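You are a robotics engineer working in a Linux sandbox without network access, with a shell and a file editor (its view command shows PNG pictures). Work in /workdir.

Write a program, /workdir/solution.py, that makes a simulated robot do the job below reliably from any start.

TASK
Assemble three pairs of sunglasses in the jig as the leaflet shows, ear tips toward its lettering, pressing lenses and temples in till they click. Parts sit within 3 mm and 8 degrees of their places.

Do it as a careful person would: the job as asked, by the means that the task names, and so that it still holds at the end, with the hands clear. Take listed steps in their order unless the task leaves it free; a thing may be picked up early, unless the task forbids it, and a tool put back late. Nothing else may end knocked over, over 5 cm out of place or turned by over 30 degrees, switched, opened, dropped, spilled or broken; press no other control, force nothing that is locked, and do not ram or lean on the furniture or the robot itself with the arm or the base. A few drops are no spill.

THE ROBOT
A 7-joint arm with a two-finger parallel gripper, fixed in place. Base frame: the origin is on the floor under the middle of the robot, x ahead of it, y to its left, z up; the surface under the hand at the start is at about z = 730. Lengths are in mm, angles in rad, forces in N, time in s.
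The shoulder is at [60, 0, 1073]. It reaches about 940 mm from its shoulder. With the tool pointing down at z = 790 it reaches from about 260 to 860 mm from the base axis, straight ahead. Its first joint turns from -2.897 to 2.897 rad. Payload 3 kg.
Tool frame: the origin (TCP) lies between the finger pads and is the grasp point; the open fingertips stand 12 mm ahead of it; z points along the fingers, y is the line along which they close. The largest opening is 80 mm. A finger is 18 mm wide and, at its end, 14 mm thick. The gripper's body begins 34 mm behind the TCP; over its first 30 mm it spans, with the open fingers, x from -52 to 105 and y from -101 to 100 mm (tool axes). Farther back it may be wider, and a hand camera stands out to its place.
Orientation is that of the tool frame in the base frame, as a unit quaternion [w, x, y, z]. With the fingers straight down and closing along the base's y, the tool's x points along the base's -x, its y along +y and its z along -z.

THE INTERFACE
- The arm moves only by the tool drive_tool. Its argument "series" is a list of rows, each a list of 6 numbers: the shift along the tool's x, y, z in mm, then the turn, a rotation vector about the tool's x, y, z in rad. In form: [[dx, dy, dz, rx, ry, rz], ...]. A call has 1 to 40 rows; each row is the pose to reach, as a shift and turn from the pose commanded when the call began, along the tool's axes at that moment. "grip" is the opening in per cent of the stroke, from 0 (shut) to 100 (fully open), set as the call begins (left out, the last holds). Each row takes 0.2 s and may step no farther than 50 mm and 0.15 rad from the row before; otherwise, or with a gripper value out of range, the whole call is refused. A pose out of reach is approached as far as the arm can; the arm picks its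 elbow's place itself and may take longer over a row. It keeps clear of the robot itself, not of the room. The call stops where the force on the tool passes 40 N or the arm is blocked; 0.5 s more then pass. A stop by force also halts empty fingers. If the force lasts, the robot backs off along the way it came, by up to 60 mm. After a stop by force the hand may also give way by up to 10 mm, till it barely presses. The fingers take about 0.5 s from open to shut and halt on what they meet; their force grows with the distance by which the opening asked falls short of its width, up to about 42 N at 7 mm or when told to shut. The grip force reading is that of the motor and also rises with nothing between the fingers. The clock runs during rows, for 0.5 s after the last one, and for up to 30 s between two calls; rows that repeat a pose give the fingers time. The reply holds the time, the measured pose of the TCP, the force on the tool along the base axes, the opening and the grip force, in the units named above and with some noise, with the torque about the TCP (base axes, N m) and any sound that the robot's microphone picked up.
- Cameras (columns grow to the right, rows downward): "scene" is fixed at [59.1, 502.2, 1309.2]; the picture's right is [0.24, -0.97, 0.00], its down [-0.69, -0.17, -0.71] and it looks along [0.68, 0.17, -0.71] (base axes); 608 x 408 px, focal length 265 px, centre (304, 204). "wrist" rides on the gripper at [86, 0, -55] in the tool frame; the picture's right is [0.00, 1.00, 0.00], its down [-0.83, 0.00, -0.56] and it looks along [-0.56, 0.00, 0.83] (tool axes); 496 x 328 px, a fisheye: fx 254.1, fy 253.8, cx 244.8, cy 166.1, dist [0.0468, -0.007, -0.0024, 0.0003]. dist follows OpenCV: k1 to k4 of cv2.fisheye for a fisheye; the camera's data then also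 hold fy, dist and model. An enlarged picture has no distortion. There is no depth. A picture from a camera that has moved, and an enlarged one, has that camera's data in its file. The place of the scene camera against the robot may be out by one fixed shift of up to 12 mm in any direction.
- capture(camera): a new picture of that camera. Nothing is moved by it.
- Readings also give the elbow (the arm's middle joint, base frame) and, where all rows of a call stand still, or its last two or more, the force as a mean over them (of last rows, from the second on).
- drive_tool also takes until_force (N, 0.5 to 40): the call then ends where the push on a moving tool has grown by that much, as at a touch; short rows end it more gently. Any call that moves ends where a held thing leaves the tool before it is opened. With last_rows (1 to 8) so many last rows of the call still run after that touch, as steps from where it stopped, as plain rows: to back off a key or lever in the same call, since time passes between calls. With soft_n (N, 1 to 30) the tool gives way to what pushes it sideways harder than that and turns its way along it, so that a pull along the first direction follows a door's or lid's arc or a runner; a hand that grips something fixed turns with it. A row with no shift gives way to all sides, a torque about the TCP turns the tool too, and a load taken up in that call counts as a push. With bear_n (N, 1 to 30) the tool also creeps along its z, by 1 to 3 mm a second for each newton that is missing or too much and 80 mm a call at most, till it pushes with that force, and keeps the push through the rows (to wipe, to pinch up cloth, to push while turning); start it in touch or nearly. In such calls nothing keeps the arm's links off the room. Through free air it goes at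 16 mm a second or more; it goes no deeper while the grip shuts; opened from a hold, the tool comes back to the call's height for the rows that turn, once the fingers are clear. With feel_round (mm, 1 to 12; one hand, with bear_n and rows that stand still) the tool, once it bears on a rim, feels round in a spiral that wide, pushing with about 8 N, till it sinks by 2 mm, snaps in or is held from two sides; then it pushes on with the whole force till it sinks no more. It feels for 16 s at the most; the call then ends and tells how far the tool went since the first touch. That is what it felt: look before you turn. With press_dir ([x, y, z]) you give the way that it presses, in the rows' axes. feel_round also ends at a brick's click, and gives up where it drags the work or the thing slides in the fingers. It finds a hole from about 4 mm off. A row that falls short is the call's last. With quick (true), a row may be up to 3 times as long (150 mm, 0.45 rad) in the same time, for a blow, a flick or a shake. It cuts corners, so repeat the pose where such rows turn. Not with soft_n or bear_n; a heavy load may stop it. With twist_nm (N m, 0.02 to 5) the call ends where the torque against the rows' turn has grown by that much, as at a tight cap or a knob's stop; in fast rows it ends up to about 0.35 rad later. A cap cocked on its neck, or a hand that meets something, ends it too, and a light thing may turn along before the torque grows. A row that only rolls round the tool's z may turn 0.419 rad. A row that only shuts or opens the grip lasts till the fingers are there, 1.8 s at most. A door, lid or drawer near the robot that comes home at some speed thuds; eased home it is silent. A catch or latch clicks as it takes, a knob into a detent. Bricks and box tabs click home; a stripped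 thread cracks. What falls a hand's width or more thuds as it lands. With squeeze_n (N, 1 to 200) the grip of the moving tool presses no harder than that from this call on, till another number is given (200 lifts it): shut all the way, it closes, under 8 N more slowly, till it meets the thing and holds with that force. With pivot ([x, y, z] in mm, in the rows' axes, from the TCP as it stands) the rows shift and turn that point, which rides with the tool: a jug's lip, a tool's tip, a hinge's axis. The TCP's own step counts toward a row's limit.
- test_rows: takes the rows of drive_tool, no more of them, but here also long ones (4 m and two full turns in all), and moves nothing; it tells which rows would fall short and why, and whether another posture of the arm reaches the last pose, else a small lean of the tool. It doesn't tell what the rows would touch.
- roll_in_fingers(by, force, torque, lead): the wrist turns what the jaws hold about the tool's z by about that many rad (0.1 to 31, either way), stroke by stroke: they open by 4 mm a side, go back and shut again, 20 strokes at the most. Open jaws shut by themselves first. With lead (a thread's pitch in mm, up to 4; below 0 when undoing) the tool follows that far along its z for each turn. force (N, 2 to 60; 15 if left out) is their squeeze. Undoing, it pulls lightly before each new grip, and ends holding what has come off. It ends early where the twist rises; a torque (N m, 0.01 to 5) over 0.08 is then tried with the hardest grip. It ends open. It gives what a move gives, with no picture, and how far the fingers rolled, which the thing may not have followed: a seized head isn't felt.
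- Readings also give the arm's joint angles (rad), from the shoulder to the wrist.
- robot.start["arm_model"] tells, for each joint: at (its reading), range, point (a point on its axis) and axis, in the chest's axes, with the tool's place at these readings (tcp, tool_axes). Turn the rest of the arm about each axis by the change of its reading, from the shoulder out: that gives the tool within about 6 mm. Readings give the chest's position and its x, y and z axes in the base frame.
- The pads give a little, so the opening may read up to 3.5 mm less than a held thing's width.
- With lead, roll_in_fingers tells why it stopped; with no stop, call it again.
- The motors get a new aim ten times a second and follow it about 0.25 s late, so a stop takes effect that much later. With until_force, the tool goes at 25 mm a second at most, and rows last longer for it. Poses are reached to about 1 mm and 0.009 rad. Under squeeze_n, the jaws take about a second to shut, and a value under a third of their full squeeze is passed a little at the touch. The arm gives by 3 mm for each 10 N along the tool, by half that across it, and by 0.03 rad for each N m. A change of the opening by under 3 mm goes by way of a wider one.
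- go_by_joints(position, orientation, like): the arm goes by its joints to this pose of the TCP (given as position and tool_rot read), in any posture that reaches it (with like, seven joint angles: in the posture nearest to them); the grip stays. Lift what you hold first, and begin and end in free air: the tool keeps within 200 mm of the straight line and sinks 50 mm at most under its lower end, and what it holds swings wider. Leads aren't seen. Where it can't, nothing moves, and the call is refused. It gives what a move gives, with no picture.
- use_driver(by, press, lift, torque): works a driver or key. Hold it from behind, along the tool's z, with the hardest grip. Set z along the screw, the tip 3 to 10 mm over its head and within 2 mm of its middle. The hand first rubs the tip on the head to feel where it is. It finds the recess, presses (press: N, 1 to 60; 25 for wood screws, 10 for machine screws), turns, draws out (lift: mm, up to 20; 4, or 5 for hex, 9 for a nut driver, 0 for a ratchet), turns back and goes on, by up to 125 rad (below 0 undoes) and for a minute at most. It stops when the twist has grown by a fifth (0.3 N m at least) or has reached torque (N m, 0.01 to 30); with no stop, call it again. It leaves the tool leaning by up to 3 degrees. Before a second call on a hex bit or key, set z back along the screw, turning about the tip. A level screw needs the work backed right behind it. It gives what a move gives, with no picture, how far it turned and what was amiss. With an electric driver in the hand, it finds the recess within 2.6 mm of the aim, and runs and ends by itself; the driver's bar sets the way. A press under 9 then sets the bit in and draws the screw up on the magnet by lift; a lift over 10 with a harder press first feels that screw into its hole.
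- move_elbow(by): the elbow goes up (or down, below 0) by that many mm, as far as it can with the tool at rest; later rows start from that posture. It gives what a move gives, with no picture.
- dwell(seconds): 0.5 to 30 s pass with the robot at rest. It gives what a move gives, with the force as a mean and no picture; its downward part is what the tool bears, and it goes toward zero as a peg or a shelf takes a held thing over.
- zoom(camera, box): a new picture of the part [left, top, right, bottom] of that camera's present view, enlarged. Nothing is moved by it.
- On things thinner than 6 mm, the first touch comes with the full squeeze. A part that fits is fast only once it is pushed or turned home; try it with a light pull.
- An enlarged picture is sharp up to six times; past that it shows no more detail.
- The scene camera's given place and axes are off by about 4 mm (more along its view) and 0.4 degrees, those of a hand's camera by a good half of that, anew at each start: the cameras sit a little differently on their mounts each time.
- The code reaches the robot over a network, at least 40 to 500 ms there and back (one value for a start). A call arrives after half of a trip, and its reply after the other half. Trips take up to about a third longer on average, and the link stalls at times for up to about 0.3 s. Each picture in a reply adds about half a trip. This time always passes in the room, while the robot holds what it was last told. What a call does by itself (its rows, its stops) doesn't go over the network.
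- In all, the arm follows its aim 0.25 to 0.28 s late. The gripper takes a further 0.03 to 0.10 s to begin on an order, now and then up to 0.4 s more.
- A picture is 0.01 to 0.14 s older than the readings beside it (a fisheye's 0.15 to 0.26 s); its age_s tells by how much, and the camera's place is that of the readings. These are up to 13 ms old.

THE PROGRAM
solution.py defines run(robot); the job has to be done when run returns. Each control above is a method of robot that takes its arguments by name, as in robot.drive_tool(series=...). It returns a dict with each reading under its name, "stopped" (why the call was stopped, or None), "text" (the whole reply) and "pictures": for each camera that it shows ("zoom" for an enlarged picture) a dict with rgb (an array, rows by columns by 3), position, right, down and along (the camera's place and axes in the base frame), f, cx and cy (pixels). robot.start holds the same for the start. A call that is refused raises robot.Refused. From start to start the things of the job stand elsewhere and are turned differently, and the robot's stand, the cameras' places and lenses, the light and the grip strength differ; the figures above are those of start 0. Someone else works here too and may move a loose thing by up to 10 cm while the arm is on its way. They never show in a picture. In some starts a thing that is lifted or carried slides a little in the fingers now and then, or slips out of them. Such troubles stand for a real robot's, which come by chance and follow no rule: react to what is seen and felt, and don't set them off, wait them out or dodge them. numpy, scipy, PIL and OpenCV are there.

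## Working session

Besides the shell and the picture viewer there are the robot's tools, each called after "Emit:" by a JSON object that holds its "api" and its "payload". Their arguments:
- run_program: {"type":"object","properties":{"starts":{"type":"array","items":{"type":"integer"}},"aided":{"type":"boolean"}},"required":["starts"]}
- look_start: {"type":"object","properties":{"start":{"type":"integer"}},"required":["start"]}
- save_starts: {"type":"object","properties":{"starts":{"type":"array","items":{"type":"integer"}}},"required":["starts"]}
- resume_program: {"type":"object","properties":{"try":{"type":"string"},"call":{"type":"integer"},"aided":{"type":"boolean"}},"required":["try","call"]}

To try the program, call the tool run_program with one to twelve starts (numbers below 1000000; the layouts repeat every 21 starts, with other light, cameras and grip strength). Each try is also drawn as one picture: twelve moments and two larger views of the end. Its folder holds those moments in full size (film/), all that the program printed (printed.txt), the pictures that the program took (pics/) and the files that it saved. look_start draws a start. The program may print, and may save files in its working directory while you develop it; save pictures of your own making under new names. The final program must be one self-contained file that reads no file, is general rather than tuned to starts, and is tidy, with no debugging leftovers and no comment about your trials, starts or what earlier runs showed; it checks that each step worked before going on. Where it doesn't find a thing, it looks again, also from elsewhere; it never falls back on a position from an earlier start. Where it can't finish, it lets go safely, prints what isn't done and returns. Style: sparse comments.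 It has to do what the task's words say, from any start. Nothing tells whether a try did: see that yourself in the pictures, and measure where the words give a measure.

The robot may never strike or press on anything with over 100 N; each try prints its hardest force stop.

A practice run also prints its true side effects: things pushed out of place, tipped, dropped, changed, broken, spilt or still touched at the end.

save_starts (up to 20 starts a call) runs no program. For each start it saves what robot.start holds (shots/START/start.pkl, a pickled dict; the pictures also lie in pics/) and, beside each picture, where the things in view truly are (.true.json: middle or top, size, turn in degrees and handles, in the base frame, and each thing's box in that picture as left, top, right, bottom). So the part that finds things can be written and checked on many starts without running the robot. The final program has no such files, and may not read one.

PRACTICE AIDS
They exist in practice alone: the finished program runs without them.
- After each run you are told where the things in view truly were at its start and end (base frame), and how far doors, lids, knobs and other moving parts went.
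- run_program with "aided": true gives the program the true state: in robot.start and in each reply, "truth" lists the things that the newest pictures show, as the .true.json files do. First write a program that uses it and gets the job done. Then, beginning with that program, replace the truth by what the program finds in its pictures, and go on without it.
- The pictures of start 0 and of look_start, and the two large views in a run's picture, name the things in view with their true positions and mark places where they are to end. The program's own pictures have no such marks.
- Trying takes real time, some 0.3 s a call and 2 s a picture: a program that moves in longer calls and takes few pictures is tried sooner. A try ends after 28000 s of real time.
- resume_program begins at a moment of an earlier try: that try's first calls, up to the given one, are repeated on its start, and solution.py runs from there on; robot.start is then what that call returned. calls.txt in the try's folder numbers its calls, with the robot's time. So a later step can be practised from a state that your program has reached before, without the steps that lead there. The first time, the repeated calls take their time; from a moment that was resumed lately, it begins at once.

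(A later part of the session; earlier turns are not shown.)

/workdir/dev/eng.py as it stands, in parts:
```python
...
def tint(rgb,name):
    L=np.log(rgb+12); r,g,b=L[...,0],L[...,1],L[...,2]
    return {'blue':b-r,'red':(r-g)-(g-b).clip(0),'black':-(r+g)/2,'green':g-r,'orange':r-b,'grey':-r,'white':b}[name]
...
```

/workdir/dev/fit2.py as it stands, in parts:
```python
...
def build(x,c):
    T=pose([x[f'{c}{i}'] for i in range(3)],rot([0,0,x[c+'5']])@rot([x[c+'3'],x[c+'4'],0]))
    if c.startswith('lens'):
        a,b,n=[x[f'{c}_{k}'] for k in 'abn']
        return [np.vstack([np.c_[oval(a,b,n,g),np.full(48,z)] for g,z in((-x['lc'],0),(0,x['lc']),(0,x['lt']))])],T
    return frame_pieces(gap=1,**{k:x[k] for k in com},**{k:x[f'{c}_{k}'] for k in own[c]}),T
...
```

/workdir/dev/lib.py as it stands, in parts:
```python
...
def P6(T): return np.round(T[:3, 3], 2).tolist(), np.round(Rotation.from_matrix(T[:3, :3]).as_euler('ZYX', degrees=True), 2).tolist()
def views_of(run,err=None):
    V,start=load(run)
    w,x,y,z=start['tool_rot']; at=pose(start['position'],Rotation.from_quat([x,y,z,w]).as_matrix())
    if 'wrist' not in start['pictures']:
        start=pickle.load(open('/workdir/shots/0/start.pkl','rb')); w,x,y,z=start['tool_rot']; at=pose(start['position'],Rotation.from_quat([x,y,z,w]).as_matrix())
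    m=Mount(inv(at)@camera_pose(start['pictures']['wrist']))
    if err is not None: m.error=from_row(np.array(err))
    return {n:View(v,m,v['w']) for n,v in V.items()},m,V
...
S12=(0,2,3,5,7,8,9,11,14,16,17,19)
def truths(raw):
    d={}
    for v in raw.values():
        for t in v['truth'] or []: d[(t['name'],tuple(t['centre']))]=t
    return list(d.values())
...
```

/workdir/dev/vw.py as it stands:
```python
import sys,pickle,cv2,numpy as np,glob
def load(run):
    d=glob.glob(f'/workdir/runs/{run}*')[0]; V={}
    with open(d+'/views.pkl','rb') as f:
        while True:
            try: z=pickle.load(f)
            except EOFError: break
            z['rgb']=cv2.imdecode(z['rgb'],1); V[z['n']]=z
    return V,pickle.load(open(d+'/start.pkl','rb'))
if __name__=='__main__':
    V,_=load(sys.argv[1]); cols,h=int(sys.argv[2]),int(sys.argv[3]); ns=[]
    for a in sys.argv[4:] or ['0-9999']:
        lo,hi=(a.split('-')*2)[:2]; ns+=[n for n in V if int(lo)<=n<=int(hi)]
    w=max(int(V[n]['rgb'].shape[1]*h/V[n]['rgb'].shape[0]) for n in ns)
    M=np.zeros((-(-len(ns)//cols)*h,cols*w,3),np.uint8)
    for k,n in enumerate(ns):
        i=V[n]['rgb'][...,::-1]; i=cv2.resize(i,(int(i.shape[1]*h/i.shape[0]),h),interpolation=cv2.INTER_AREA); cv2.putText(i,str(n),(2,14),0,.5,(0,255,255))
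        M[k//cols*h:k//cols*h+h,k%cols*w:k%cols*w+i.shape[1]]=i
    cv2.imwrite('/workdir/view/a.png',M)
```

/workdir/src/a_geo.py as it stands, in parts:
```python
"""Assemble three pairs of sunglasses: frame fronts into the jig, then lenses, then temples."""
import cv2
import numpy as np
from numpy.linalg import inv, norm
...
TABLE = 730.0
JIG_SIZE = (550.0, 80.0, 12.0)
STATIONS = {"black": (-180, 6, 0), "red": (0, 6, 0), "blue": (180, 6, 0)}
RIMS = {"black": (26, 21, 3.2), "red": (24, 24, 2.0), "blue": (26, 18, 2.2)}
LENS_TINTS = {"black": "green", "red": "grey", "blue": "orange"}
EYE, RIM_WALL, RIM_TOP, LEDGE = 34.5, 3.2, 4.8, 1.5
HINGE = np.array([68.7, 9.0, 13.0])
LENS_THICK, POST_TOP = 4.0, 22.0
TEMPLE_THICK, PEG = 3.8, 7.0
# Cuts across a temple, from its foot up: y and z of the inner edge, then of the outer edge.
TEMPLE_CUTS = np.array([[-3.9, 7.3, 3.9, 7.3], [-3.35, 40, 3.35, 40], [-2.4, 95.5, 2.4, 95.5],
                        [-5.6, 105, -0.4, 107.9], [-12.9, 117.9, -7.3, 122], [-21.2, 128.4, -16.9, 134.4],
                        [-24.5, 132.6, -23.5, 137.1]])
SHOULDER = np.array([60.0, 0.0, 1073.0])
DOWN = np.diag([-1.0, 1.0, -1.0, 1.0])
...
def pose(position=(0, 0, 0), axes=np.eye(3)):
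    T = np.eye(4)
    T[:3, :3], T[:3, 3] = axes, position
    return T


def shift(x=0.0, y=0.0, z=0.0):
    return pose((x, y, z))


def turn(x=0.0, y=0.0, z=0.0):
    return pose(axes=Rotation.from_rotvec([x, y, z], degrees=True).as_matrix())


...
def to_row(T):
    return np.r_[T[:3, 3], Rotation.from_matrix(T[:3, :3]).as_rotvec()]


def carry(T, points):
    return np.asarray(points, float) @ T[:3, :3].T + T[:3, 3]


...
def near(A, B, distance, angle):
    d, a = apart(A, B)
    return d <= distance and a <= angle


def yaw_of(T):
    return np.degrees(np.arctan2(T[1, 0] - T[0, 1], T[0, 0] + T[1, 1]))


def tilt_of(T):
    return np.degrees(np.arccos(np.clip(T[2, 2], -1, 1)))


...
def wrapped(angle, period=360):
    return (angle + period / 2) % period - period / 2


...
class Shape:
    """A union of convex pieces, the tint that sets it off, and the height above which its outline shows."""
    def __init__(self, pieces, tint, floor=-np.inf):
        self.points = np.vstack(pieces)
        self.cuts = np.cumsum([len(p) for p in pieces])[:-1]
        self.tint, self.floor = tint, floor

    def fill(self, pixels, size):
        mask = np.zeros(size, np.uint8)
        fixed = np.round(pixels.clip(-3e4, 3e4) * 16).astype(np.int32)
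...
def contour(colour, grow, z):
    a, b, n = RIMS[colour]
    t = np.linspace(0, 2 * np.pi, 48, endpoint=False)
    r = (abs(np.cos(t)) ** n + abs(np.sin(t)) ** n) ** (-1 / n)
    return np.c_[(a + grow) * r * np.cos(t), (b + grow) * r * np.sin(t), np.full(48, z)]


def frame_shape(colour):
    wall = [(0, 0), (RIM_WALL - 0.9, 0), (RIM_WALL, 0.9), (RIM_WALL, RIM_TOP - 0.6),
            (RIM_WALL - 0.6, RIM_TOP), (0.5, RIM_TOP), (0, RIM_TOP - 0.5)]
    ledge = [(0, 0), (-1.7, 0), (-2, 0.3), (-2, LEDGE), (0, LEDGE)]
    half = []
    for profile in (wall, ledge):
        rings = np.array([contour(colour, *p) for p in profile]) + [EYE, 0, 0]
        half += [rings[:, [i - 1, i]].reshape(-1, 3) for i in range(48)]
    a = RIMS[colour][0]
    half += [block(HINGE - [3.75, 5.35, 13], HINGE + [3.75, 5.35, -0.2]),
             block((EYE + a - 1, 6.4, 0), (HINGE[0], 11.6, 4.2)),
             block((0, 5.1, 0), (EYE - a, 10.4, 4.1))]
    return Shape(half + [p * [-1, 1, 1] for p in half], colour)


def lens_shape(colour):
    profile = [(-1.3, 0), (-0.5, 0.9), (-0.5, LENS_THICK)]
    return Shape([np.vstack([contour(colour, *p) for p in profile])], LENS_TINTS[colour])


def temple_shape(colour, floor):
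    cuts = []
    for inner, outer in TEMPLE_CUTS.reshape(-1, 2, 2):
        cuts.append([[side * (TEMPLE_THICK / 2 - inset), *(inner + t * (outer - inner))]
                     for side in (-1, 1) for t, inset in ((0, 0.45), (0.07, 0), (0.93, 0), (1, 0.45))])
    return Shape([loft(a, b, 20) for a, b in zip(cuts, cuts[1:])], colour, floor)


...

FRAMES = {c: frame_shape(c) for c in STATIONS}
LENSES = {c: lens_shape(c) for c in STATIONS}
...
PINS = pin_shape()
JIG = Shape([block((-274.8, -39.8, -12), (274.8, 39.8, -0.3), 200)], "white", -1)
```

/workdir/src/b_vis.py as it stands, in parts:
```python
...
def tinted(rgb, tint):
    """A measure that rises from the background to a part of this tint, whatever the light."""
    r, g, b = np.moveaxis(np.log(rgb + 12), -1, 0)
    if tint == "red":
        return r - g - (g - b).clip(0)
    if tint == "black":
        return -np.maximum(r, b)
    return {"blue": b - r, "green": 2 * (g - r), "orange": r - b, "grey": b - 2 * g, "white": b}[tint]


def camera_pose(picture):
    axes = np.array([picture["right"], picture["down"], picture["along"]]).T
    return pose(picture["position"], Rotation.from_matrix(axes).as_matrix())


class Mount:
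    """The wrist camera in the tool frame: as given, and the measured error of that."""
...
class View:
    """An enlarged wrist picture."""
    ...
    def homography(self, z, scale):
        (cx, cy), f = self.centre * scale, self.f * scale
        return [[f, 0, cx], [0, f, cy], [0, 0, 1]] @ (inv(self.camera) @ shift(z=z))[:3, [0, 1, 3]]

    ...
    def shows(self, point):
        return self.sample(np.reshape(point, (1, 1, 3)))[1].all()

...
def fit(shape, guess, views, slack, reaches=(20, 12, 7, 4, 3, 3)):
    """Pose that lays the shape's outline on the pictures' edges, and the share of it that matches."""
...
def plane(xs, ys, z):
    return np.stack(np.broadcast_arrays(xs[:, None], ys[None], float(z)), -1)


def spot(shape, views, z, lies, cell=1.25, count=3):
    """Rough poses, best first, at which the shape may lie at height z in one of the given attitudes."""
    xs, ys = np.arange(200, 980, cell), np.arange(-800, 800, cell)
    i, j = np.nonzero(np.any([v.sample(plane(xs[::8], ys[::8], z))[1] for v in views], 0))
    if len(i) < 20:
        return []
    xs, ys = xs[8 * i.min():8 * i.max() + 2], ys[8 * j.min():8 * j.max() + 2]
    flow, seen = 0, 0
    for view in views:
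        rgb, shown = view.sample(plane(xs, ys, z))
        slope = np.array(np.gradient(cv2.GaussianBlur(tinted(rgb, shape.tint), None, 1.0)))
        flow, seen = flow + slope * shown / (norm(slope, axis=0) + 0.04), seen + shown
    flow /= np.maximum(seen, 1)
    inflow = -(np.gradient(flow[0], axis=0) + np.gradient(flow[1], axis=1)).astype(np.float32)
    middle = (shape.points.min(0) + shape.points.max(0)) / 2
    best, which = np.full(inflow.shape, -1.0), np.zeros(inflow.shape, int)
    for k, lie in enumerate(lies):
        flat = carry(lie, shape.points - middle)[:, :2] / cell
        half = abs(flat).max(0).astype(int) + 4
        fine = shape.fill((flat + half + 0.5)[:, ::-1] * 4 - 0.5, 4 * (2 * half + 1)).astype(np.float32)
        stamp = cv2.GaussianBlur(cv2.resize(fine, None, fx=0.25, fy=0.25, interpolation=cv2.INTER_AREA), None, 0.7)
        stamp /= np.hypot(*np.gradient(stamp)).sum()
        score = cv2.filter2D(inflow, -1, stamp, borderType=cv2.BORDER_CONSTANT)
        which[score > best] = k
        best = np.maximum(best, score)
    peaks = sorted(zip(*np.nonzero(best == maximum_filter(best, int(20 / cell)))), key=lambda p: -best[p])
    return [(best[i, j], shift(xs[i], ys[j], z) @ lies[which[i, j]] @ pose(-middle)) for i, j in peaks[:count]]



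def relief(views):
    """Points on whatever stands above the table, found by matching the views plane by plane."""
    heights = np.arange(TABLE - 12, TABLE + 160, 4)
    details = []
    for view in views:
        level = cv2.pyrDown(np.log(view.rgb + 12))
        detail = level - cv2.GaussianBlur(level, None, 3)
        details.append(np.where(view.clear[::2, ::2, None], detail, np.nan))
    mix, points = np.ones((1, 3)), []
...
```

```bash
cd /workdir && python - <<'EOF'
s=open('src/a_geo.py').read()
s=s.replace("import cv2\n","from collections import namedtuple\nfrom itertools import product\n\nimport cv2\n")
s=s.replace("(-180, 6, 0), \"red\": (0, 6, 0), \"blue\": (180, 6, 0)","(-180, 6.2, 0), \"red\": (0, 6.2, 0), \"blue\": (180, 6.2, 0)")
s=s.replace("TEMPLE_THICK, PEG = 3.8, 7.0","TEMPLE_THICK, PEG, RACK_FLOOR = 3.8, 7.0, 6.0")
s=s.replace("SHOULDER = np","FINGERTIP = 12.3\nSHOULDER = np")
s=s.replace('''        self.tint, self.floor = tint, floor
''','''        self.tint, self.floor = tint, floor
        self.lo, self.hi = self.points.min(0), self.points.max(0)
        self.middle, self.radius = (self.lo + self.hi) / 2, (self.hi - self.lo).max() / 2
''')
s=s.replace("def frame_shape(colour):","def frame_shape(colour, glazed):").replace('''    return Shape(half + [p * [-1, 1, 1] for p in half], colour)''','''    if glazed:
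        half.append(np.vstack([contour(colour, 1, z) for z in (0, RIM_TOP)]) + [EYE, 0, 0])
    return Shape(half + [p * [-1, 1, 1] for p in half], colour)''')
a=s.index("FRAMES = {"); b=s.index("PINS =")
s=s[:a]+s[b:]
open('src/a_geo.py','w').write(s)

s=open('src/b_vis.py').read()
s=s.replace('''    return {"blue": b - r, "green": 2 * (g - r), "orange": r - b, "grey": b - 2 * g, "white": b}[tint]''','''    if tint == "grey":
        return b - 2 * g - 2 * abs(r - g)
    return {"blue": b - r, "green": 2 * (g - r), "orange": r - b, "white": b}[tint]''')
s=s.replace("def spot(shape, views, z, lies, cell=1.25, count=3):","def spot(shape, views, z, lies, cell=2.0, count=3):")
s=s.replace("    middle = (shape.points.min(0) + shape.points.max(0)) / 2\n","").replace("shape.points - middle","shape.points - shape.middle")
a=s.index("    peaks = sorted("); b=s.index("def relief")
s=s[:a]+'''    return [shift(xs[i], ys[j], z) @ lies[which[i, j]] @ pose(-shape.middle) for i, j in peaks(best, count)]


def spot_upright(tint, views, line, cell=2.0, count=4):
    """Shifts over the table, best first, that lay a line of points on a thin thing of this tint."""
    votes = 0
    for view in views:
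        level = tinted(view.rgb, tint)
        ridge = (cv2.GaussianBlur(level, None, 2.5) - cv2.GaussianBlur(level, None, 8)).clip(-0.15, 0.15) * view.clear
        for x, y, z in line:
            cells = [[0, cell, x], [cell, 0, y - 800], [0, 0, 1]]
            votes += cv2.warpPerspective(ridge, view.homography(z, 1) @ cells, (int(1600 / cell), int(980 / cell)),
                                         flags=cv2.INTER_LINEAR | cv2.WARP_INVERSE_MAP)
    return [shift(i * cell, j * cell - 800) for i, j in peaks(votes, count)]


'''+s[b:]
s=s.replace("def spot(shape",'''def peaks(score, count):
    tops = np.argwhere((score == maximum_filter(score, 12)) & (score > 0))
    return tops[np.argsort(-score[tuple(tops.T)])[:count]]


def spot(shape''')
open('src/b_vis.py','w').write(s)
EOF
cat > src/c_arm.py <<'EOF'


# ---------------------------------------------------------------- the arm

class Trouble(Exception):
    """A step did not work out."""


def bearing_of(T):
    return np.degrees(np.arctan2(T[1, 3], T[0, 3] - SHOULDER[0]))


def hand_angles(T):
    """Lean (about base x and y) and yaw of a tool pose, the yaw within the wrist's range."""
    upright = pose(axes=(T @ DOWN)[:3, :3])
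    middle = 45 + bearing_of(T)
    yaw = middle + wrapped(yaw_of(upright) - middle)
    return np.r_[np.degrees(to_row(upright @ turn(z=-yaw))[3:5]), yaw]


def hand_pose(position, lean_x=0.0, lean_y=0.0, yaw=0.0):
    return pose(position) @ turn(lean_x, lean_y) @ turn(z=yaw) @ DOWN


def path(A, B, step):
    a, b = (np.r_[T[:3, 3], hand_angles(T)] for T in (A, B))
    count = int(max(norm((b - a)[:3]) / step, norm((b - a)[3:]) / 7)) + 1
    return [hand_pose(v[:3], *v[3:]) for v in np.linspace(a, b, count + 1)[1:]]


def wrist_of(T):
    """Where the wrist stands in the tool frame."""
    inward = carry(inv(T), SHOULDER)[:2]
    return np.r_[88 * inward / norm(inward), -207]


def in_reach(T, limit=706):
    stretch = norm(carry(T, wrist_of(T)) - SHOULDER)
    return 250 < stretch < limit and abs(hand_angles(T)[2] - bearing_of(T) - 45) < 148


def hand_boxes(T, opening):
    """Boxes that hold the hand, in the tool frame: low corner, high corner and the gap to keep."""
    y, wrist = opening / 2, wrist_of(T)
    finger = [(-8.5, y, -9, 8.5, y + 14, 12, 0.8), (-11, y + 6, -22, 11, y + 28, -9, 4),
              (-12, y + 15, -34, 12, y + 42, -22, 6)]
    other = [(x0, -y1, z0, x1, -y0, z1, gap) for x0, y0, z0, x1, y1, z1, gap in finger]
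    body = [(-31, -101, -130, 31, 101, -34, 10), (-52, -35, -110, 0, 35, -55, 10),
            (30, -22, -110, 105, 22, -38, 10), (-55, -55, -260, 55, 55, -110, 10), (*(wrist - 50), *(wrist + 50), 10)]
    return np.array(finger + other + body)


def crowding(T, boxes, obstacles):
    """Largest share of a box's gap that obstacles (x, y, z, radius) or the table take: 1 is a touch."""
    lo, hi, gap = boxes[:, :3], boxes[:, 3:6], boxes[:, 6]
    room = T[2, 3] + np.minimum(lo * T[2, :3], hi * T[2, :3]).sum(1) - TABLE
    close = obstacles[(obstacles[:, 2] + obstacles[:, 3] > TABLE + (room - gap).min())
                      & (abs(obstacles[:, :2] - T[:2, 3]).max(1) < 260)]
    if len(close):
        points = carry(inv(T), close[:, :3]).T[:, None]
        outside = np.maximum(lo.T[..., None] - points, points - hi.T[..., None]).max(0)
        room = np.minimum(room, (outside - close[:, 3]).min(1))
    return max(0.0, (1 - room / gap).max())


class Arm:
    def __init__(self, robot):
        self.robot = robot
        self.clicks = 0
        self.note(robot.start)
        self.aim = self.at
        self.fisheye = robot.start["pictures"]["wrist"]
        self.mount = Mount(inv(self.at) @ camera_pose(self.fisheye))

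    def note(self, reply):
        w, x, y, z = reply["tool_rot"]
        self.at = pose(reply["position"], Rotation.from_quat([x, y, z, w]).as_matrix())
        self.opening, self.joints, self.stopped = reply["gripper_width"], reply["joint angles"], reply["stopped"]
        sounds = " ".join(line for line in reply["text"].splitlines() if line.startswith("heard"))
        self.clicks += "snap" in sounds or "click" in sounds

    def follow(self, poses, **options):
        rows = [to_row(inv(self.aim) @ T).tolist() for T in poses]
        reply = self.robot.drive_tool(series=rows, **options)
        self.note(reply)
        cut_short = self.stopped or "short" in reply["text"]
        self.aim = self.at if cut_short else poses[-1]
        return not cut_short

    def line(self, T, step=40.0, rest=0, **options):
        """Go straight to a pose; False where the move ended early."""
        poses = path(self.aim, T, step) + [T] * rest
        return all(self.follow(poses[i:i + 24], **options) for i in range(0, len(poses), 24))

    def move(self, T, **options):
        if not self.line(T, **options) and (self.stopped or not near(self.at, T, 12, 5)):
            raise Trouble(self.stopped or "a pose is out of reach")

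    def feel(self, T, force, step=1.2):
        """Creep to a pose; False where something resists on the way."""
        return self.line(T, step, until_force=force, soft_n=30)

    def settle(self, T):
        """A short joint move, which ends nearer to its goal than rows do."""
        x, y, z, w = Rotation.from_matrix(T[:3, :3]).as_quat().tolist()
        self.note(self.robot.go_by_joints(position=T[:3, 3].tolist(), orientation=[w, x, y, z], like=self.joints))
        self.aim = self.at if self.stopped else T
        if self.stopped:
            raise Trouble(self.stopped)

    def align(self, goal, held, tolerance):
        """Bring a pose that rides with the tool over its goal, sideways within a tolerance."""
        T, tries, nudge = goal @ inv(held), [], np.zeros(2)
        for k in range(5):
            self.settle(shift(*nudge, 0.35 * k) @ T)
            error = (self.at @ held - goal)[:2, 3]
            if norm(error) < tolerance:
                return
            tries.append((norm(error), self.aim))
            nudge = 0.5 * (nudge - error)
        self.settle(min(tries, key=lambda t: t[0])[1])

    def grip(self, opening, squeeze=200):
        self.follow([self.aim], grip=float(np.clip(opening / 0.8, 0, 100)), squeeze_n=squeeze)
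        return self.opening

    def look(self, point, radius):
        """An enlarged picture of what lies within a radius of a point."""
        eye = self.fisheye
        q = carry(inv(self.at @ self.mount.given @ self.mount.error), point)
        angle = np.arctan2(norm(q[:2]), q[2])
        angle *= 1 + sum(k * angle ** (2 * i + 2) for i, k in enumerate(eye["dist"]))
        size = np.array(eye["rgb"].shape[1::-1])
        half = min(eye["f"] * np.arctan(radius / norm(q)), size[1] / 2)
        centre = ([eye["cx"], eye["cy"]] + eye["f"] * angle * q[:2] / (norm(q[:2]) + 1e-9)).clip(half, size - half)
        reply = self.robot.zoom(camera="wrist", box=np.r_[centre - half, centre + half].tolist())
        return View(reply["pictures"]["zoom"], self.mount, self.opening)
EOF
cat > src/d_parts.py <<'EOF'


# ---------------------------------------------------------------- the parts

# A tool pose in the part's frame. Only from a final grasp can the part be fitted; others lay it aside.
Grasp = namedtuple("Grasp", "pose opening cost final")


def pinch(tips, yaw, lean=0.0):
    return pose(tips) @ turn(z=yaw) @ turn(y=lean) @ DOWN @ shift(z=-FINGERTIP)


def headings(span, step):
    return [turn(z=a) for a in np.arange(0, span, step)]


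class Part:
    symmetries = [np.eye(4)]

    def __init__(self, name, colour, shape):
        self.name, self.colour, self.shape = name, colour, shape
        self.pose, self.done, self.failures = None, False, 0
        self.failed_grasps = []

    def visible(self, T):
        """The shape to look for when the part rests at a pose."""
        return self.shape

    def middle(self, T=None):
        return carry(self.pose if T is None else T, self.shape.middle)

    def refit(self, T, views, slack, reaches=(10, 7, 5, 3, 3)):
        views = [view for view in views if view.shows(self.middle(T))]
        return fit(self.visible(T), T, views, slack, reaches) if len(views) > 1 else (T, 0.0)


class Frame(Part):
    squeeze = 25

    def __init__(self, colour):
        super().__init__(f"{colour} frame front", colour, frame_shape(colour, False))
        self.outside = frame_shape(colour, True)

    def visible(self, T):
        return self.outside if self.done else self.shape

    def guesses(self, views, jig):
        for height in (14, 5, 21, 30):
            yield [T @ shift(z=4) @ flip for T in spot(self.shape, views, TABLE + height, headings(180, 6), count=2)
                   for flip in headings(360, 180)]

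    def grasps(self):
        found = [Grasp(pinch((0, 0, 0.6), yaw), 40, 0, True) for yaw in (90, -90)]
        for side, yaw, lean, extra in product((1, -1), (0, 90, -90), range(-30, 31, 10), (0, 2)):
            tips = (side * HINGE[0], HINGE[1], RIM_TOP + 0.7 + extra)
            found.append(Grasp(pinch(tips, yaw + 90 - 90 * side, lean), 22, abs(lean) / 100 + extra / 8, False))
        return found


class Lens(Part):
    squeeze = 18

    def __init__(self, colour):
        super().__init__(f"{LENS_TINTS[colour]} lens", colour, lens_shape(colour))
        self.round = RIMS[colour][0] == RIMS[colour][1]
        self.symmetries = headings(360, 30 if self.round else 180)
        self.places = [shift(side * EYE, 0, LEDGE + 0.5) for side in (-1, 1)]

    def spots(self, views, height, count):
        lies = [turn(z=90)] if self.round else headings(180, 10)
        return spot(self.shape, views, TABLE + height + LENS_THICK / 2, lies, 1.5, count)

    def guesses(self, views, jig):
        for height in (POST_TOP, 0, 13, 6, 18):
            yield self.spots(views, height, 5)

    def grasps(self):
        a, b, _ = RIMS[self.colour]
        return [Grasp(spin @ pinch((0, 0, 0.9), yaw, lean), 2 * half + spare, abs(lean) / 100 + (10 - spare) / 20,
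                      yaw == lean == 0)
                for spin, (yaw, half), lean, spare in product(self.symmetries, ((0, b), (90, a)), (0, -20, 20), (10, 4))]


class Temple(Part):
    squeeze = 200

    def __init__(self, colour):
        super().__init__(f"{colour} temple", colour, temple_shape(colour, 0))
        self.top = temple_shape(colour, 38)
        self.places = [shift(side * HINGE[0], HINGE[1], HINGE[2] - PEG) for side in (-1, 1)]

    def visible(self, T):
        return self.top if tilt_of(T) < 20 else self.shape

    def guesses(self, views, jig):
        ys, zs = TEMPLE_CUTS.reshape(-1, 2, 2).mean(1).T
        spine = [(0, np.interp(z, zs, ys), z) for z in range(44, 135, 10)]
        racked = shift(z=TABLE + RACK_FLOOR) @ turn(z=yaw_of(jig)) @ turn(x=1.5)
        yield [T @ racked for T in spot_upright(self.colour, views, carry(racked, spine))]

    def grasps(self):
        return [Grasp(pinch((0, -9, 120), 90, -lean) @ shift(z=FINGERTIP), 18, lean / 100, True)
                for lean in range(15, 51, 5)]


class Scene:
    """What is known of the jig, the parts and the things around them."""

    def __init__(self):
        self.jig, self.clutter = None, np.zeros((0, 4))
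        self.frames = {colour: Frame(colour) for colour in STATIONS}
        self.lenses = [Lens(colour) for colour in STATIONS for _ in range(2)]
        self.temples = [Temple(colour) for colour in STATIONS for _ in range(2)]
        self.parts = [*self.frames.values(), *self.lenses, *self.temples]

    def find_jig(self, views):
        top = TABLE + JIG_SIZE[2]
        for T in spot(JIG, views, top, [turn(z=a) for a in range(-125, -55)], 3.0, 2):
            T[2, 3] = top
            T, score = fit(JIG, T, views, (10, 10, 0.03, 0.01, 0.01, 3), (12, 7, 4))
            if score > 0.2:
                self.jig = T
                return

    def taken(self, part, T):
        return any(other is not part and other.name == part.name and other.pose is not None
                   and norm(other.middle() - part.middle(T)) < 15 for other in self.parts)

    def search(self, part, views):
        best = 0.5
        for guesses in part.guesses(views, self.jig):
            for guess in guesses:
                if abs(carry(inv(self.jig), part.middle(guess))[0]) > 450 or self.taken(part, guess):
                    continue
                T, score = part.refit(guess, views, (8, 8, 8, 20, 20, 10))
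                if score > best and not self.taken(part, T):
                    part.pose, best = T, score
            log('search', part.name, round(best, 2), part.pose is not None and P6(part.pose))  # DEV
            if best > 0.66:
                return

    def update(self, views):
        for part in self.parts:
            if part.pose is not None:
                T, score = part.refit(part.pose, views, (3, 3, 3, 5, 5, 5), (6, 4, 3))
                log('confirm', part.name, part.done, round(score, 2), P6(inv(part.pose) @ T))  # DEV
                if not (part.done and score > 0.3 and near(T, part.pose, 4, 10)):
                    part.pose, part.done = T if score > 0.6 else None, False
        for part in self.parts:
            if part.pose is None:
                part.failed_grasps = []
                self.search(part, views)
        points = relief(views)
        points = points[cKDTree(self.models()[:, :3]).query(points)[0] > 12]
        # Low points are uncertain in height; tall ones may be the neck of something wider.
        self.clutter = np.c_[points, np.where(points[:, 2] > TABLE + 50, 12, -6)]

    def models(self, without=None):
        top = plane(np.linspace(JIG.lo[0], JIG.hi[0], 80), np.linspace(JIG.lo[1], JIG.hi[1], 12), 0).reshape(-1, 3)
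        sets = [carry(self.jig, top)] + [carry(self.jig @ pose(place), PINS.points[::4]) for place in STATIONS.values()]
        for part in self.parts:
            if part is not without and part.pose is not None:
                sets.append(carry(part.pose, part.shape.sparse))
        points = np.vstack(sets)
        return np.c_[points, np.zeros(len(points))]

    def obstacles(self, without=None):
        return self.clutter if self.jig is None else np.vstack([self.clutter, self.models(without)])

    def seats(self, part):
        """The free places that a part may end in."""
        if not isinstance(part, Frame):
            frame = self.frames[part.colour]
            return [frame.pose @ place for place in part.places
                    if frame.done and not self.taken(part, frame.pose @ place)]
        seat = self.jig @ pose(STATIONS[part.colour])
        for other in self.frames.values():
            if other is not part and other.pose is not None:
                if (abs(carry(inv(seat) @ other.pose, other.shape.sparse)[:, :2]) < part.shape.hi[:2] + 6).all(1).any():
                    return []
        return [seat]

    def spare_places(self, part):
        """Places on the table before the jig, where a part may be laid for a new grip."""
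        return [self.jig @ shift(x, -240, -JIG_SIZE[2]) @ spin
                for x in range(-240, 241, 80) for spin in headings(360, 45)]
EOF
python - <<'EOF'
s=open('/workdir/src/a_geo.py').read()
s=s.replace('''        self.lo, self.hi = self''','''        tops_first = self.points[np.argsort(-self.points[:, 2])]
        self.sparse = tops_first[np.unique(tops_first // 3, axis=0, return_index=True)[1]]
        self.lo, self.hi = self''')
open('/workdir/src/a_geo.py','w').write(s)
EOF
cat > src/e_job.py <<'EOF'


# ---------------------------------------------------------------- the job

class Job:
    def __init__(self, robot):
        self.arm, self.scene = Arm(robot), Scene()
        self.calibrated = False
        self.part, self.held = None, None

    # Looking about

    def sweep(self, offset):
        stops = [turn(z=bearing) @ hand_pose((480 - offset, 0, 1060)) for bearing in np.linspace(46, -24, 6)]
        stops += [turn(z=bearing) @ hand_pose((670 - offset, 0, 1030), 0, 15) for bearing in np.linspace(-30, 40, 7)]
        stops += [hand_pose((630 - offset, y + offset, 1000), 0, -20) for y in np.linspace(480, -270, 8)]
        self.travel(stops[0])
        self.arm.grip(80)
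        views = []
        for T in stops:
            self.arm.move(T, rest=2)
            views.append(self.arm.look(carry(T, (-75, 0, 310)), 205))
        return views

    def calibrate(self, views):
        """Measure the camera's mount by looking at the lenses from all sides."""
        scene, flat = self.scene, (10, 10, 0.03, 0.01, 0.01, 10)
        lenses = [(lens.shape, T) for lens in scene.lenses[::2] for T in lens.spots(views, POST_TOP, 2)]
        nearest = sorted((T[:3, 3] for _, T in lenses), key=lambda p: norm(p - scene.jig[:3, 3]))
        target, views = np.mean(nearest[:2], 0), list(views)
        for yaw, lean in ((-70, 0), (0, 22), (0, -22), (90, 0), (160, 0)):
            T = hand_pose(target, 0, lean, yaw) @ shift(-20, 0, -100)
            self.travel(T)
            self.arm.move(T)
            views.append(self.arm.look(target, 75))
        scene.jig = calibrate(self.arm.mount, [(shape, T, flat, views) for shape, T in [(JIG, scene.jig)] + lenses])[0]
        self.calibrated = True
        log('mount', np.round(to_row(self.arm.mount.error), 4).tolist(), 'jig', P6(scene.jig))  # DEV

    def survey(self):
        scene = self.scene
        for offset in (0, 50):
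            views = self.sweep(offset)
            if scene.jig is None:
                scene.find_jig(views)
            if scene.jig is None:
                continue
            if not self.calibrated:
                self.calibrate(views)
            scene.update(views)
            if all(part.pose is not None for part in scene.parts):
                return

    # Moving

    def crowding(self, T, opening, obstacles, part=None, held=None, gap=0.0):
        boxes = hand_boxes(T, opening)
        boxes[:, 6] = boxes[:, 6].clip(gap)
        worst = crowding(T, boxes, obstacles)
        if part is not None:
            worst = max(worst, crowding(T @ held, np.r_[part.shape.lo, part.shape.hi, 14][None], obstacles))
        return worst

    def travel(self, T):
        """Go up, across and down, no higher than the things on the way ask for."""
        arm, obstacles = self.arm, self.scene.obstacles(self.part)
        lowest = max(arm.aim[2, 3], T[2, 3])
        for z in np.arange(lowest, max(lowest, TABLE + 320) + 1, 12):
            up, over = (shift(z=z - P[2, 3]) @ P for P in (arm.aim, T))
            if all(self.crowding(P, arm.opening, obstacles, self.part, self.held, 12) < 0.2 for P in path(up, over, 15)):
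                break
        for P in (up, over, T):
            if not near(arm.aim, P, 0.5, 0.3):
                arm.move(P, step=30 if self.part else 45)

    def plan(self, part):
        """The best grasp and goal: a seat if one can be reached, else a spare place."""
        around, others = self.scene.obstacles(), self.scene.obstacles(part)
        picks = []
        for grasp in part.grasps():
            T = part.pose @ grasp.pose
            way = [T, T @ shift(z=-45), shift(z=60) @ T @ shift(z=-45)]
            if T[2, 2] < -0.6 and all(in_reach(P) for P in way):
                tight = max(self.crowding(P, grasp.opening, around) for P in way)
                tried = sum(near(grasp.pose, G, 5, 15) for G in part.failed_grasps)
                picks.append((grasp.cost + 0.4 * tried + (1 + T[2, 2]) + tight ** 2, tight, grasp, T))
        picks.sort(key=lambda pick: pick[0])
        options = []
        seats = [seat @ spin for seat in self.scene.seats(part) for spin in part.symmetries]
        for (cost, tight, grasp, T), seat in product([pick for pick in picks if pick[2].final], seats):
            P = seat @ grasp.pose
            if in_reach(P) and (not isinstance(part, Lens) or abs(P[:3, 1] @ self.scene.jig[:3, 0]) < 0.2):
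                cost += self.crowding(shift(z=4) @ P, grasp.opening, others) ** 2
                options.append((cost + effort(T, P), tight, grasp, seat, True))
        if min((option[0] for option in options), default=np.inf) > DETOUR:
            for (cost, tight, grasp, T), place in product(picks[:4], self.scene.spare_places(part)):
                P = place @ grasp.pose
                if in_reach(P):
                    cost += 3 * self.crowding(shift(z=14) @ P, grasp.opening, others + [0, 0, 14, 10], part, inv(grasp.pose))
                    options.append((cost + effort(T, P) + DETOUR, tight, grasp, place, False))
        options = [option for option in options if option[1] < 3]
        if not options:
            raise Trouble("no way to grasp it")
        best = min(options, key=lambda option: option[0])  # DEV
        log('plan', part.name, np.round(best[:2], 2), P6(best[2].pose), np.round(hand_angles(part.pose @ best[2].pose)), P6(best[3]), best[4])  # DEV
        return min(options, key=lambda option: option[0])[2:]

    # Holding

    def pick(self, part, grasp):
        arm = self.arm
        arm.grip(grasp.opening)
        self.travel(part.pose @ grasp.pose @ shift(z=-45))
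        shape = part.visible(part.pose)
        T, score = fit(shape, part.pose, [arm.look(part.middle(), shape.radius + 12)], (2, 0.3, 0.15, 0.3, 0.5, 0.5)
                       if isinstance(part, Temple) else (3, 3, 0.1, 0.5, 0.5, 3))
        log('before pick', round(score, 2), P6(inv(part.pose) @ T))  # DEV
        if score < 0.5 or not near(T, part.pose, 8, 10):
            raise Trouble("it is not where it was")
        part.pose, T = T, T @ grasp.pose
        part.failed_grasps.append(grasp.pose)
        clear = 36 if isinstance(part, Temple) else 14
        arm.settle(T @ shift(z=-clear))
        if not arm.feel(T, 4, clear / 9) and not near(arm.at, T, 2, 3):
            arm.move(T @ shift(z=-45))
            raise Trouble("the fingers met something")
        if arm.grip(0, part.squeeze) < 1.5:
            raise Trouble("the fingers shut on nothing")
        self.part, self.held, self.origin = part, inv(arm.at) @ part.pose, part.pose
        part.pose = None
        if isinstance(part, Temple):
            arm.move(shift(z=48) @ arm.aim, step=8, soft_n=3)
            arm.move(pose(-60 * self.scene.jig[:3, 1]) @ arm.aim, step=20)
        else:
            arm.move(shift(z=25) @ arm.aim, step=8, soft_n=30)
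        self.inspect()

    def inspect(self):
        """Measure how the part lies in the fingers."""
        arm, part = self.arm, self.part
        if arm.opening < 1.5:
            raise Trouble("it slipped out of the fingers")
        T = arm.at @ self.held
        if isinstance(part, Temple):
            views = [arm.look(carry(T, (0, 0, 15)), 38), arm.look(carry(T, (0, -10, 118)), 28)]
        else:
            views = [arm.look(part.middle(T), part.shape.radius + 14)]
        best, least = None, 0.45
        for angle in (0, 8, -8, 20, -20):
            found, score = fit(part.shape, arm.at @ turn(y=angle) @ self.held, views, (3, 3, 3, 5, 5, 5))
            if score > least:
                best, least = found, score
            if least > 0.7:
                break
        log('in hand', round(least, 2), angle, best is not None and P6(inv(T) @ best))  # DEV
        if best is None:
            raise Trouble("it can't be made out in the fingers")
        self.held = inv(views[0].tool) @ best
        return views

    def release(self):
        arm = self.arm
        self.part.pose, self.part = arm.at @ self.held, None
        arm.grip(arm.opening + 9)
        arm.move(arm.aim @ shift(z=-45), step=12, soft_n=30)

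    def lay(self, place):
        arm = self.arm
        self.travel(shift(z=20) @ place @ inv(self.held))
        if arm.feel(shift(z=-8) @ place @ inv(self.held), 3, 2):
            raise Trouble("there is nothing to lay it on")
        self.release()

    # Fitting

    def track_frame(self, colour, views):
        """Refresh the pose of a frame front in the jig; gives how it changed."""
        frame = self.scene.frames[colour]
        T, score = fit(frame.outside, frame.pose, views, (2, 2, 0.01, 0.01, 0.01, 0.15), (12, 7, 4, 3))
        log('frame', round(score, 2), P6(inv(frame.pose) @ T))  # DEV
        if score < 0.3 or not near(T, frame.pose, 4, 3):
            raise Trouble("its frame front has moved")
        change, frame.pose = T @ inv(frame.pose), T
        return change

    def fit_frame(self, frame, seat):
        arm = self.arm
        self.travel(shift(z=22) @ seat @ inv(self.held))
        arm.settle(shift(z=11) @ seat @ inv(self.held))
        views = self.inspect()
        pins, score = fit(PINS, seat, views, (2, 0.01, 0.01, 0.01, 0.01, 0.01), (8, 5, 3))
        log('pins', round(score, 2), P6(inv(seat) @ pins))  # DEV
        if score > 0.3 and near(pins, seat, 2.5, 1):
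            seat = pins
        arm.align(shift(z=7) @ seat, self.held, 0.6)
        arm.feel(shift(z=-2) @ seat @ inv(self.held), 4)
        log('down', P6(inv(seat) @ arm.at @ self.held))  # DEV
        self.release()
        self.check_frame(frame, seat)

    def check_frame(self, frame, seat):
        views = [self.arm.look(seat[:3, 3], 88)]
        T, score = fit(frame.shape, frame.pose, views, (3, 3, 3, 5, 5, 5))
        log('laid', round(score, 2), P6(inv(seat) @ T))  # DEV
        hinges = carry(inv(seat) @ T, [HINGE, HINGE * [-1, 1, 1]]) - [HINGE, HINGE * [-1, 1, 1]]
        if score < 0.5 or abs(hinges).max() > 2.3:
            raise Trouble("it does not lie between the pins")
        frame.pose, frame.done = seat, True
        self.track_frame(frame.colour, views)

    def fit_lens(self, lens, seat):
        arm, clicks = self.arm, self.arm.clicks
        self.travel(shift(z=28) @ seat @ inv(self.held))
        arm.settle(shift(z=14) @ seat @ inv(self.held))
        self.inspect()
        seat = self.track_frame(lens.colour, [arm.look(seat[:3, 3], 48)]) @ seat
        arm.align(shift(z=5) @ seat, self.held, 0.35)
        arm.feel(shift(z=-1) @ seat @ inv(self.held), 3, 0.8)
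        log('down', P6(inv(seat) @ arm.at @ self.held))  # DEV
        self.release()
        T, score = fit(lens.shape, seat, [arm.look(seat[:3, 3], 38)], (3, 3, 3, 5, 5, 5))
        log('laid', round(score, 2), P6(inv(seat) @ T))  # DEV
        if score < 0.35 or not near(T, seat, 4.5, 10):
            raise Trouble("it does not lie in its rim")
        lens.pose = T
        arm.grip(0)
        top = hand_pose(carry(seat, (0, 0, LENS_THICK + FINGERTIP)), yaw=hand_angles(arm.aim)[2])
        arm.settle(shift(z=6) @ top)
        lens.done = self.press(top, clicks)
        arm.move(shift(z=30) @ top, step=12, soft_n=30)
        if not lens.done:
            raise Trouble("it did not click")
        lens.pose = seat

    def fit_temple(self, temple, seat):
        arm, clicks = self.arm, self.arm.clicks
        self.travel(shift(z=PEG + 22) @ seat @ inv(self.held))
        self.inspect()
        for across, along in ((0, 0), (0, 0), (0, 1.2), (0, -1.2), (0.8, 0), (-0.8, 0)):
            arm.settle(shift(z=PEG + 7) @ seat @ inv(self.held))
            seat = self.track_frame(temple.colour, self.inspect()[:1]) @ seat
            aim = seat @ shift(across, along)
            arm.align(shift(z=PEG + 2) @ aim, self.held, 0.35)
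            arm.feel(shift(z=-PEG - 3) @ arm.aim, 4, 0.9)
            height = (inv(seat) @ arm.at @ self.held)[2, 3]
            log('down', P6(inv(seat) @ arm.at @ self.held))  # DEV
            if height < PEG - 2 and self.press(shift(z=-height) @ arm.at, clicks):
                self.release()
                temple.pose, temple.done = seat, True
                return
            arm.move(shift(z=PEG + 7 - height) @ arm.aim, step=3, soft_n=30)
        raise Trouble("it did not go into its hinge")

    def press(self, home, clicks):
        for force in (8, 15, 24):
            if self.arm.clicks == clicks:
                self.arm.feel(shift(z=-1 - force / 3) @ home, force, 1)
        log('pressed', P6(inv(home) @ self.arm.at), self.arm.clicks - clicks)  # DEV
        return self.arm.clicks > clicks

    # The whole

    def next_part(self):
        scene = self.scene
        for group in (scene.frames.values(), scene.lenses, scene.temples):
            todo = [part for part in group if not part.done and part.pose is not None and part.failures < 6
                    and (isinstance(part, Frame) or scene.seats(part))]
            if todo and group is scene.lenses:
                return todo[0]
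            if todo and group is scene.temples:
                return max(todo, key=lambda part: part.pose[1, 3])
            if todo:
                return max(todo, key=lambda part: (len(scene.seats(part)), -part.failures, part.pose[2, 3]))
        return None

    def handle(self, part):
        grasp, goal, final = self.plan(part)
        self.pick(part, grasp)
        part.failed_grasps = []
        if not final:
            self.lay(goal)
            part.pose, _ = fit(part.shape, goal, [self.arm.look(part.middle(goal), 90)], (9, 9, 0.05, 0.1, 0.1, 9))
        elif isinstance(part, Frame):
            self.fit_frame(part, goal)
        elif isinstance(part, Lens):
            self.fit_lens(part, goal)
        else:
            self.fit_temple(part, goal)

    def let_go(self):
        """Put a part that is still in the fingers back where it came from."""
        if self.part is not None and self.arm.grip(0, self.part.squeeze) > 1.5:
            self.lay(self.origin)
        self.part = None

    def work(self):
        self.survey()
        for _ in range(60):
            part = self.next_part()
            if part is None:
                self.survey()
                part = self.next_part()
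            if part is None:
                return
            try:
                self.handle(part)
            except (Trouble, self.arm.robot.Refused) as trouble:
                print(f"{part.name}: {trouble}")
                log('TROUBLE', part.name, trouble)  # DEV
                part.failures += 1
                if sum(p.failures for p in self.scene.parts) > MAXFAIL: return  # DEV
                self.let_go()
                self.survey()


DETOUR = 1.5


def effort(A, B):
    return norm(A[:3, 3] - B[:3, 3]) / 4000 + abs(hand_angles(A)[2] - hand_angles(B)[2]) / 1000


def run(robot):
    job = Job(robot)
    job.work()
    missing = [part.name for part in job.scene.parts if not part.done]
    print("Not fitted: " + ", ".join(missing) if missing else "All three pairs are assembled.")
EOF
cat > dev/build.sh <<'EOF'
#!/bin/bash
# build.sh dev [maxfail] | final
cd /workdir
if [ "$1" = final ]; then cat src/*.py | grep -v '# DEV' > solution.py; else (cat src/*.py; echo "MAXFAIL=${2:-99}"; cat $3 dev/hook.py) > solution.py; fi
python -m py_compile solution.py
EOF
chmod +x dev/build.sh; dev/build.sh dev 2
cat > dev/t5.py <<'EOF'
exec(open('/workdir/dev/lib.py').read())
def log(*a): print('  ',*a)
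ERR=pickle.load(open('dev/err.pkl','rb')); FR=pickle.load(open('dev/fr.pkl','rb'))
JY=dict(zip(S12,(225,275,175,175,25,275,125,175,125,225,225,225)))
import os
CL=pickle.load(open('dev/cl.pkl','rb')) if os.path.exists('dev/cl.pkl') else {}
for st in S12:
    V,m,raw=views_of(f'012_start{st}',ERR[st]); vs=list(V.values())[:12]; tr=truths(raw)+json.load(open(f'shots/{st}/pics/000_scene.true.json'))['things']
    j=Job.__new__(Job); j.scene=sc=Scene(); sc.jig=shift(653.6,JY[st],742)@turn(z=-90)
    for c in STATIONS:
        sc.frames[c].pose=FR[st,c]
        ts=list({tuple(t['centre']):t for t in tr if t['name']==c+' temple'}.values())
        for p,t in zip([p for p in sc.temples if p.colour==c],ts): p.pose=shift(t['centre'][0]+12.6,t['centre'][1],736)@turn(z=t['yaw'])@turn(x=1.8)
    if st not in CL: CL[st]=relief(vs)
    P=CL[st]; P=P[cKDTree(sc.models()[:,:3]).query(P)[0]>12]; sc.clutter=np.c_[P,np.where(P[:,2]>780,12,-6)]
    print(st)
    for c in STATIONS:
        t=time.time()
        try:
            _l=log; log=lambda *a: print('  ',a[1][:5],a[2],np.round(a[3][0]),np.round(a[3][1]),a[4],np.round(a[5][0]),round(a[5][1][0]),a[6],end=' ')
            j.plan(sc.frames[c])
        except Trouble as e: print(c,e)
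        print(round(time.time()-t,1))
pickle.dump(CL,open('dev/cl.pkl','wb'))
EOF
python dev/t5.py
```

```text
0
   black [1.58 0.  ] [-69.   9.  18.] [ -0.   0. 180.] [ -0.   0. -50.] [414. 305. 730.] 135 False 1.3
   red f [0.15 0.  ] [ 0.  0. 13.] [  90.    0. -180.] [-1. -0. 72.] [660. 225. 742.] -90 True 0.4
   blue  [1.52 0.  ] [69.  9. 18.] [180.   0. 180.] [ -1.   1. -48.] [414. 385. 730.] -45 False 1.3
2
   black [1.6 0. ] [69.  9. 18.] [180.   0. 180.] [ -1.  -1. 138.] [414.  35. 730.] 135 False 1.0
   red f [1.78 0.36] [ 0.  0. 13.] [  90.    0. -180.] [ -1. -20.  15.] [414.  35. 730.] 90 False 1.1
   blue  [0.54 0.62] [ 0.  0. 13.] [-90.   0. 180.] [ 0. -1. 64.] [660.  95. 742.] -90 True 0.1
3
   black [1.58 0.  ] [-69.   9.  18.] [ -0.   0. 180.] [  0.   0. 111.] [414. 175. 730.] -90 False 1.1
   red f [1.6 0. ] [69.  9. 18.] [180.   0. 180.] [  1.   1. 107.] [414. 175. 730.] 90 False 0.9
   blue  [2.05 0.  ] [-69.   5.  19.] [ 90. -20. 180.] [ -4.  -4. -34.] [414. 415. 730.] 45 False 0.8
5
   black [0.26 0.  ] [ 0.  0. 13.] [  90.    0. -180.] [  0. -17.   6.] [660. 355. 742.] -90 True 0.6
   red f [0.63 0.49] [ 0.  0. 13.] [  90.    0. -180.] [ 16.   9. -86.] [660. 175. 742.] -90 True 0.2
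   blue  [1.84 0.  ] [-69.   5.  17.] [ 90. -20. 180.] [  1. -19. 182.] [414. 335. 730.] -90 False 0.7
7
   black [2.06 0.19] [69.  3. 16.] [ 90. -30. 180.] [ -7. -29. 167.] [414. 105. 730.] -90 False 1.1
   red f [0.07 0.  ] [ 0.  0. 13.] [-90.   0. 180.] [  0.   1. -31.] [660.  25. 742.] -90 True 0.5
   blue  [1.62 0.  ] [69.  9. 18.] [-90.   0. 180.] [-11.   0. -21.] [414. 265. 730.] -90 False 1.1
8
   black [1.59 0.  ] [69.  9. 18.] [  90.    0. -180.] [-0. -2. 16.] [414. 195. 730.] 90 False 1.3
   red f [1.63 0.  ] [ 0.  0. 13.] [  90.    0. -180.] [ 10.   7. -77.] [414.  35. 730.] 0 False 1.2
   blue  [1.58 0.  ] [-69.   9.  18.] [ 90.   0. 180.] [ -1.  -1. -12.] [414. 515. 730.] 90 False 0.9
9
   black [1.57 0.  ] [69.  9. 18.] [-90.   0. 180.] [  0.   1. -17.] [414.  45. 730.] -90 False 1.2
   red f [1.82 0.43] [-69.   9.  18.] [-90.   0. 180.] [11. -7. 30.] [ 414. -115.  730.] -45 False 1.0
   blue  [1.58 0.  ] [-69.   9.  18.] [ -0.   0. 180.] [ -0.   1. 116.] [414. 365. 730.] -90 False 1.2
11
   black [0.37 0.45] [ 0.  0. 13.] [  90.    0. -180.] [-0.  0. 19.] [660. 355. 742.] -90 True 0.4
   red f [0.25 0.  ] [ 0.  0. 13.] [  90.    0. -180.] [ 9.  1. 13.] [660. 175. 742.] -90 True 0.3
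   blue  [1.01 0.87] [ 0.  0. 13.] [  90.    0. -180.] [-0.  0.  3.] [660.  -5. 742.] -90 True 0.3
14
   black [1.58 0.  ] [69.  9. 18.] [180.   0. 180.] [ -2.  -1. 171.] [414. 205. 730.] 180 False 1.1
   red f [2.12 0.42] [-69.   3.  16.] [ 90. -30. 180.] [-8. -1. 95.] [ 414. -115.  730.] -135 False 1.2
   blue  [0.24 0.  ] [ 0.  0. 13.] [-90.   0. 180.] [  1.   0. 147.] [660. -55. 742.] -90 True 0.3
16
   black [1.82 0.  ] [69.  5. 17.] [-90.  20. 180.] [ -0. -15.  -1.] [414. 225. 730.] -90 False 0.8
   red f [1.62 0.  ] [-69.   9.  18.] [ -0.   0. 180.] [  1.  -1. 147.] [414. -15. 730.] -90 False 0.9
   blue  [1.95 0.  ] [-69.  11.  20.] [ 90.  10. 180.] [ -3.  11. -14.] [414. 465. 730.] 90 False 0.6
17
   black [1.59 0.  ] [ 0.  0. 13.] [-90.   0. 180.] [-0. -1. 85.] [414. -15. 730.] 0 False 1.0
   red f [1.58 0.  ] [ 0.  0. 13.] [  90.    0. -180.] [ 3. -2. 41.] [414. -15. 730.] 135 False 1.0
   blue  [1.78 0.  ] [69.  5. 17.] [-90.  20. 180.] [-2.  6. -6.] [414. 465. 730.] -90 False 0.7
19
   black [1.82 0.  ] [-69.   5.  17.] [-90.  20. 180.] [ -0. -16.   0.] [414. 225. 730.] -90 False 1.0
   red f [0.02 0.02] [ 0.  0. 13.] [  90.    0. -180.] [ -0.   0. 180.] [660. 225. 742.] -90 True 0.4
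   blue  [1.88 0.  ] [73.  9. 17.] [180. -20. 180.] [-16. -17. 197.] [414. 465. 730.] 180 False 0.7
```

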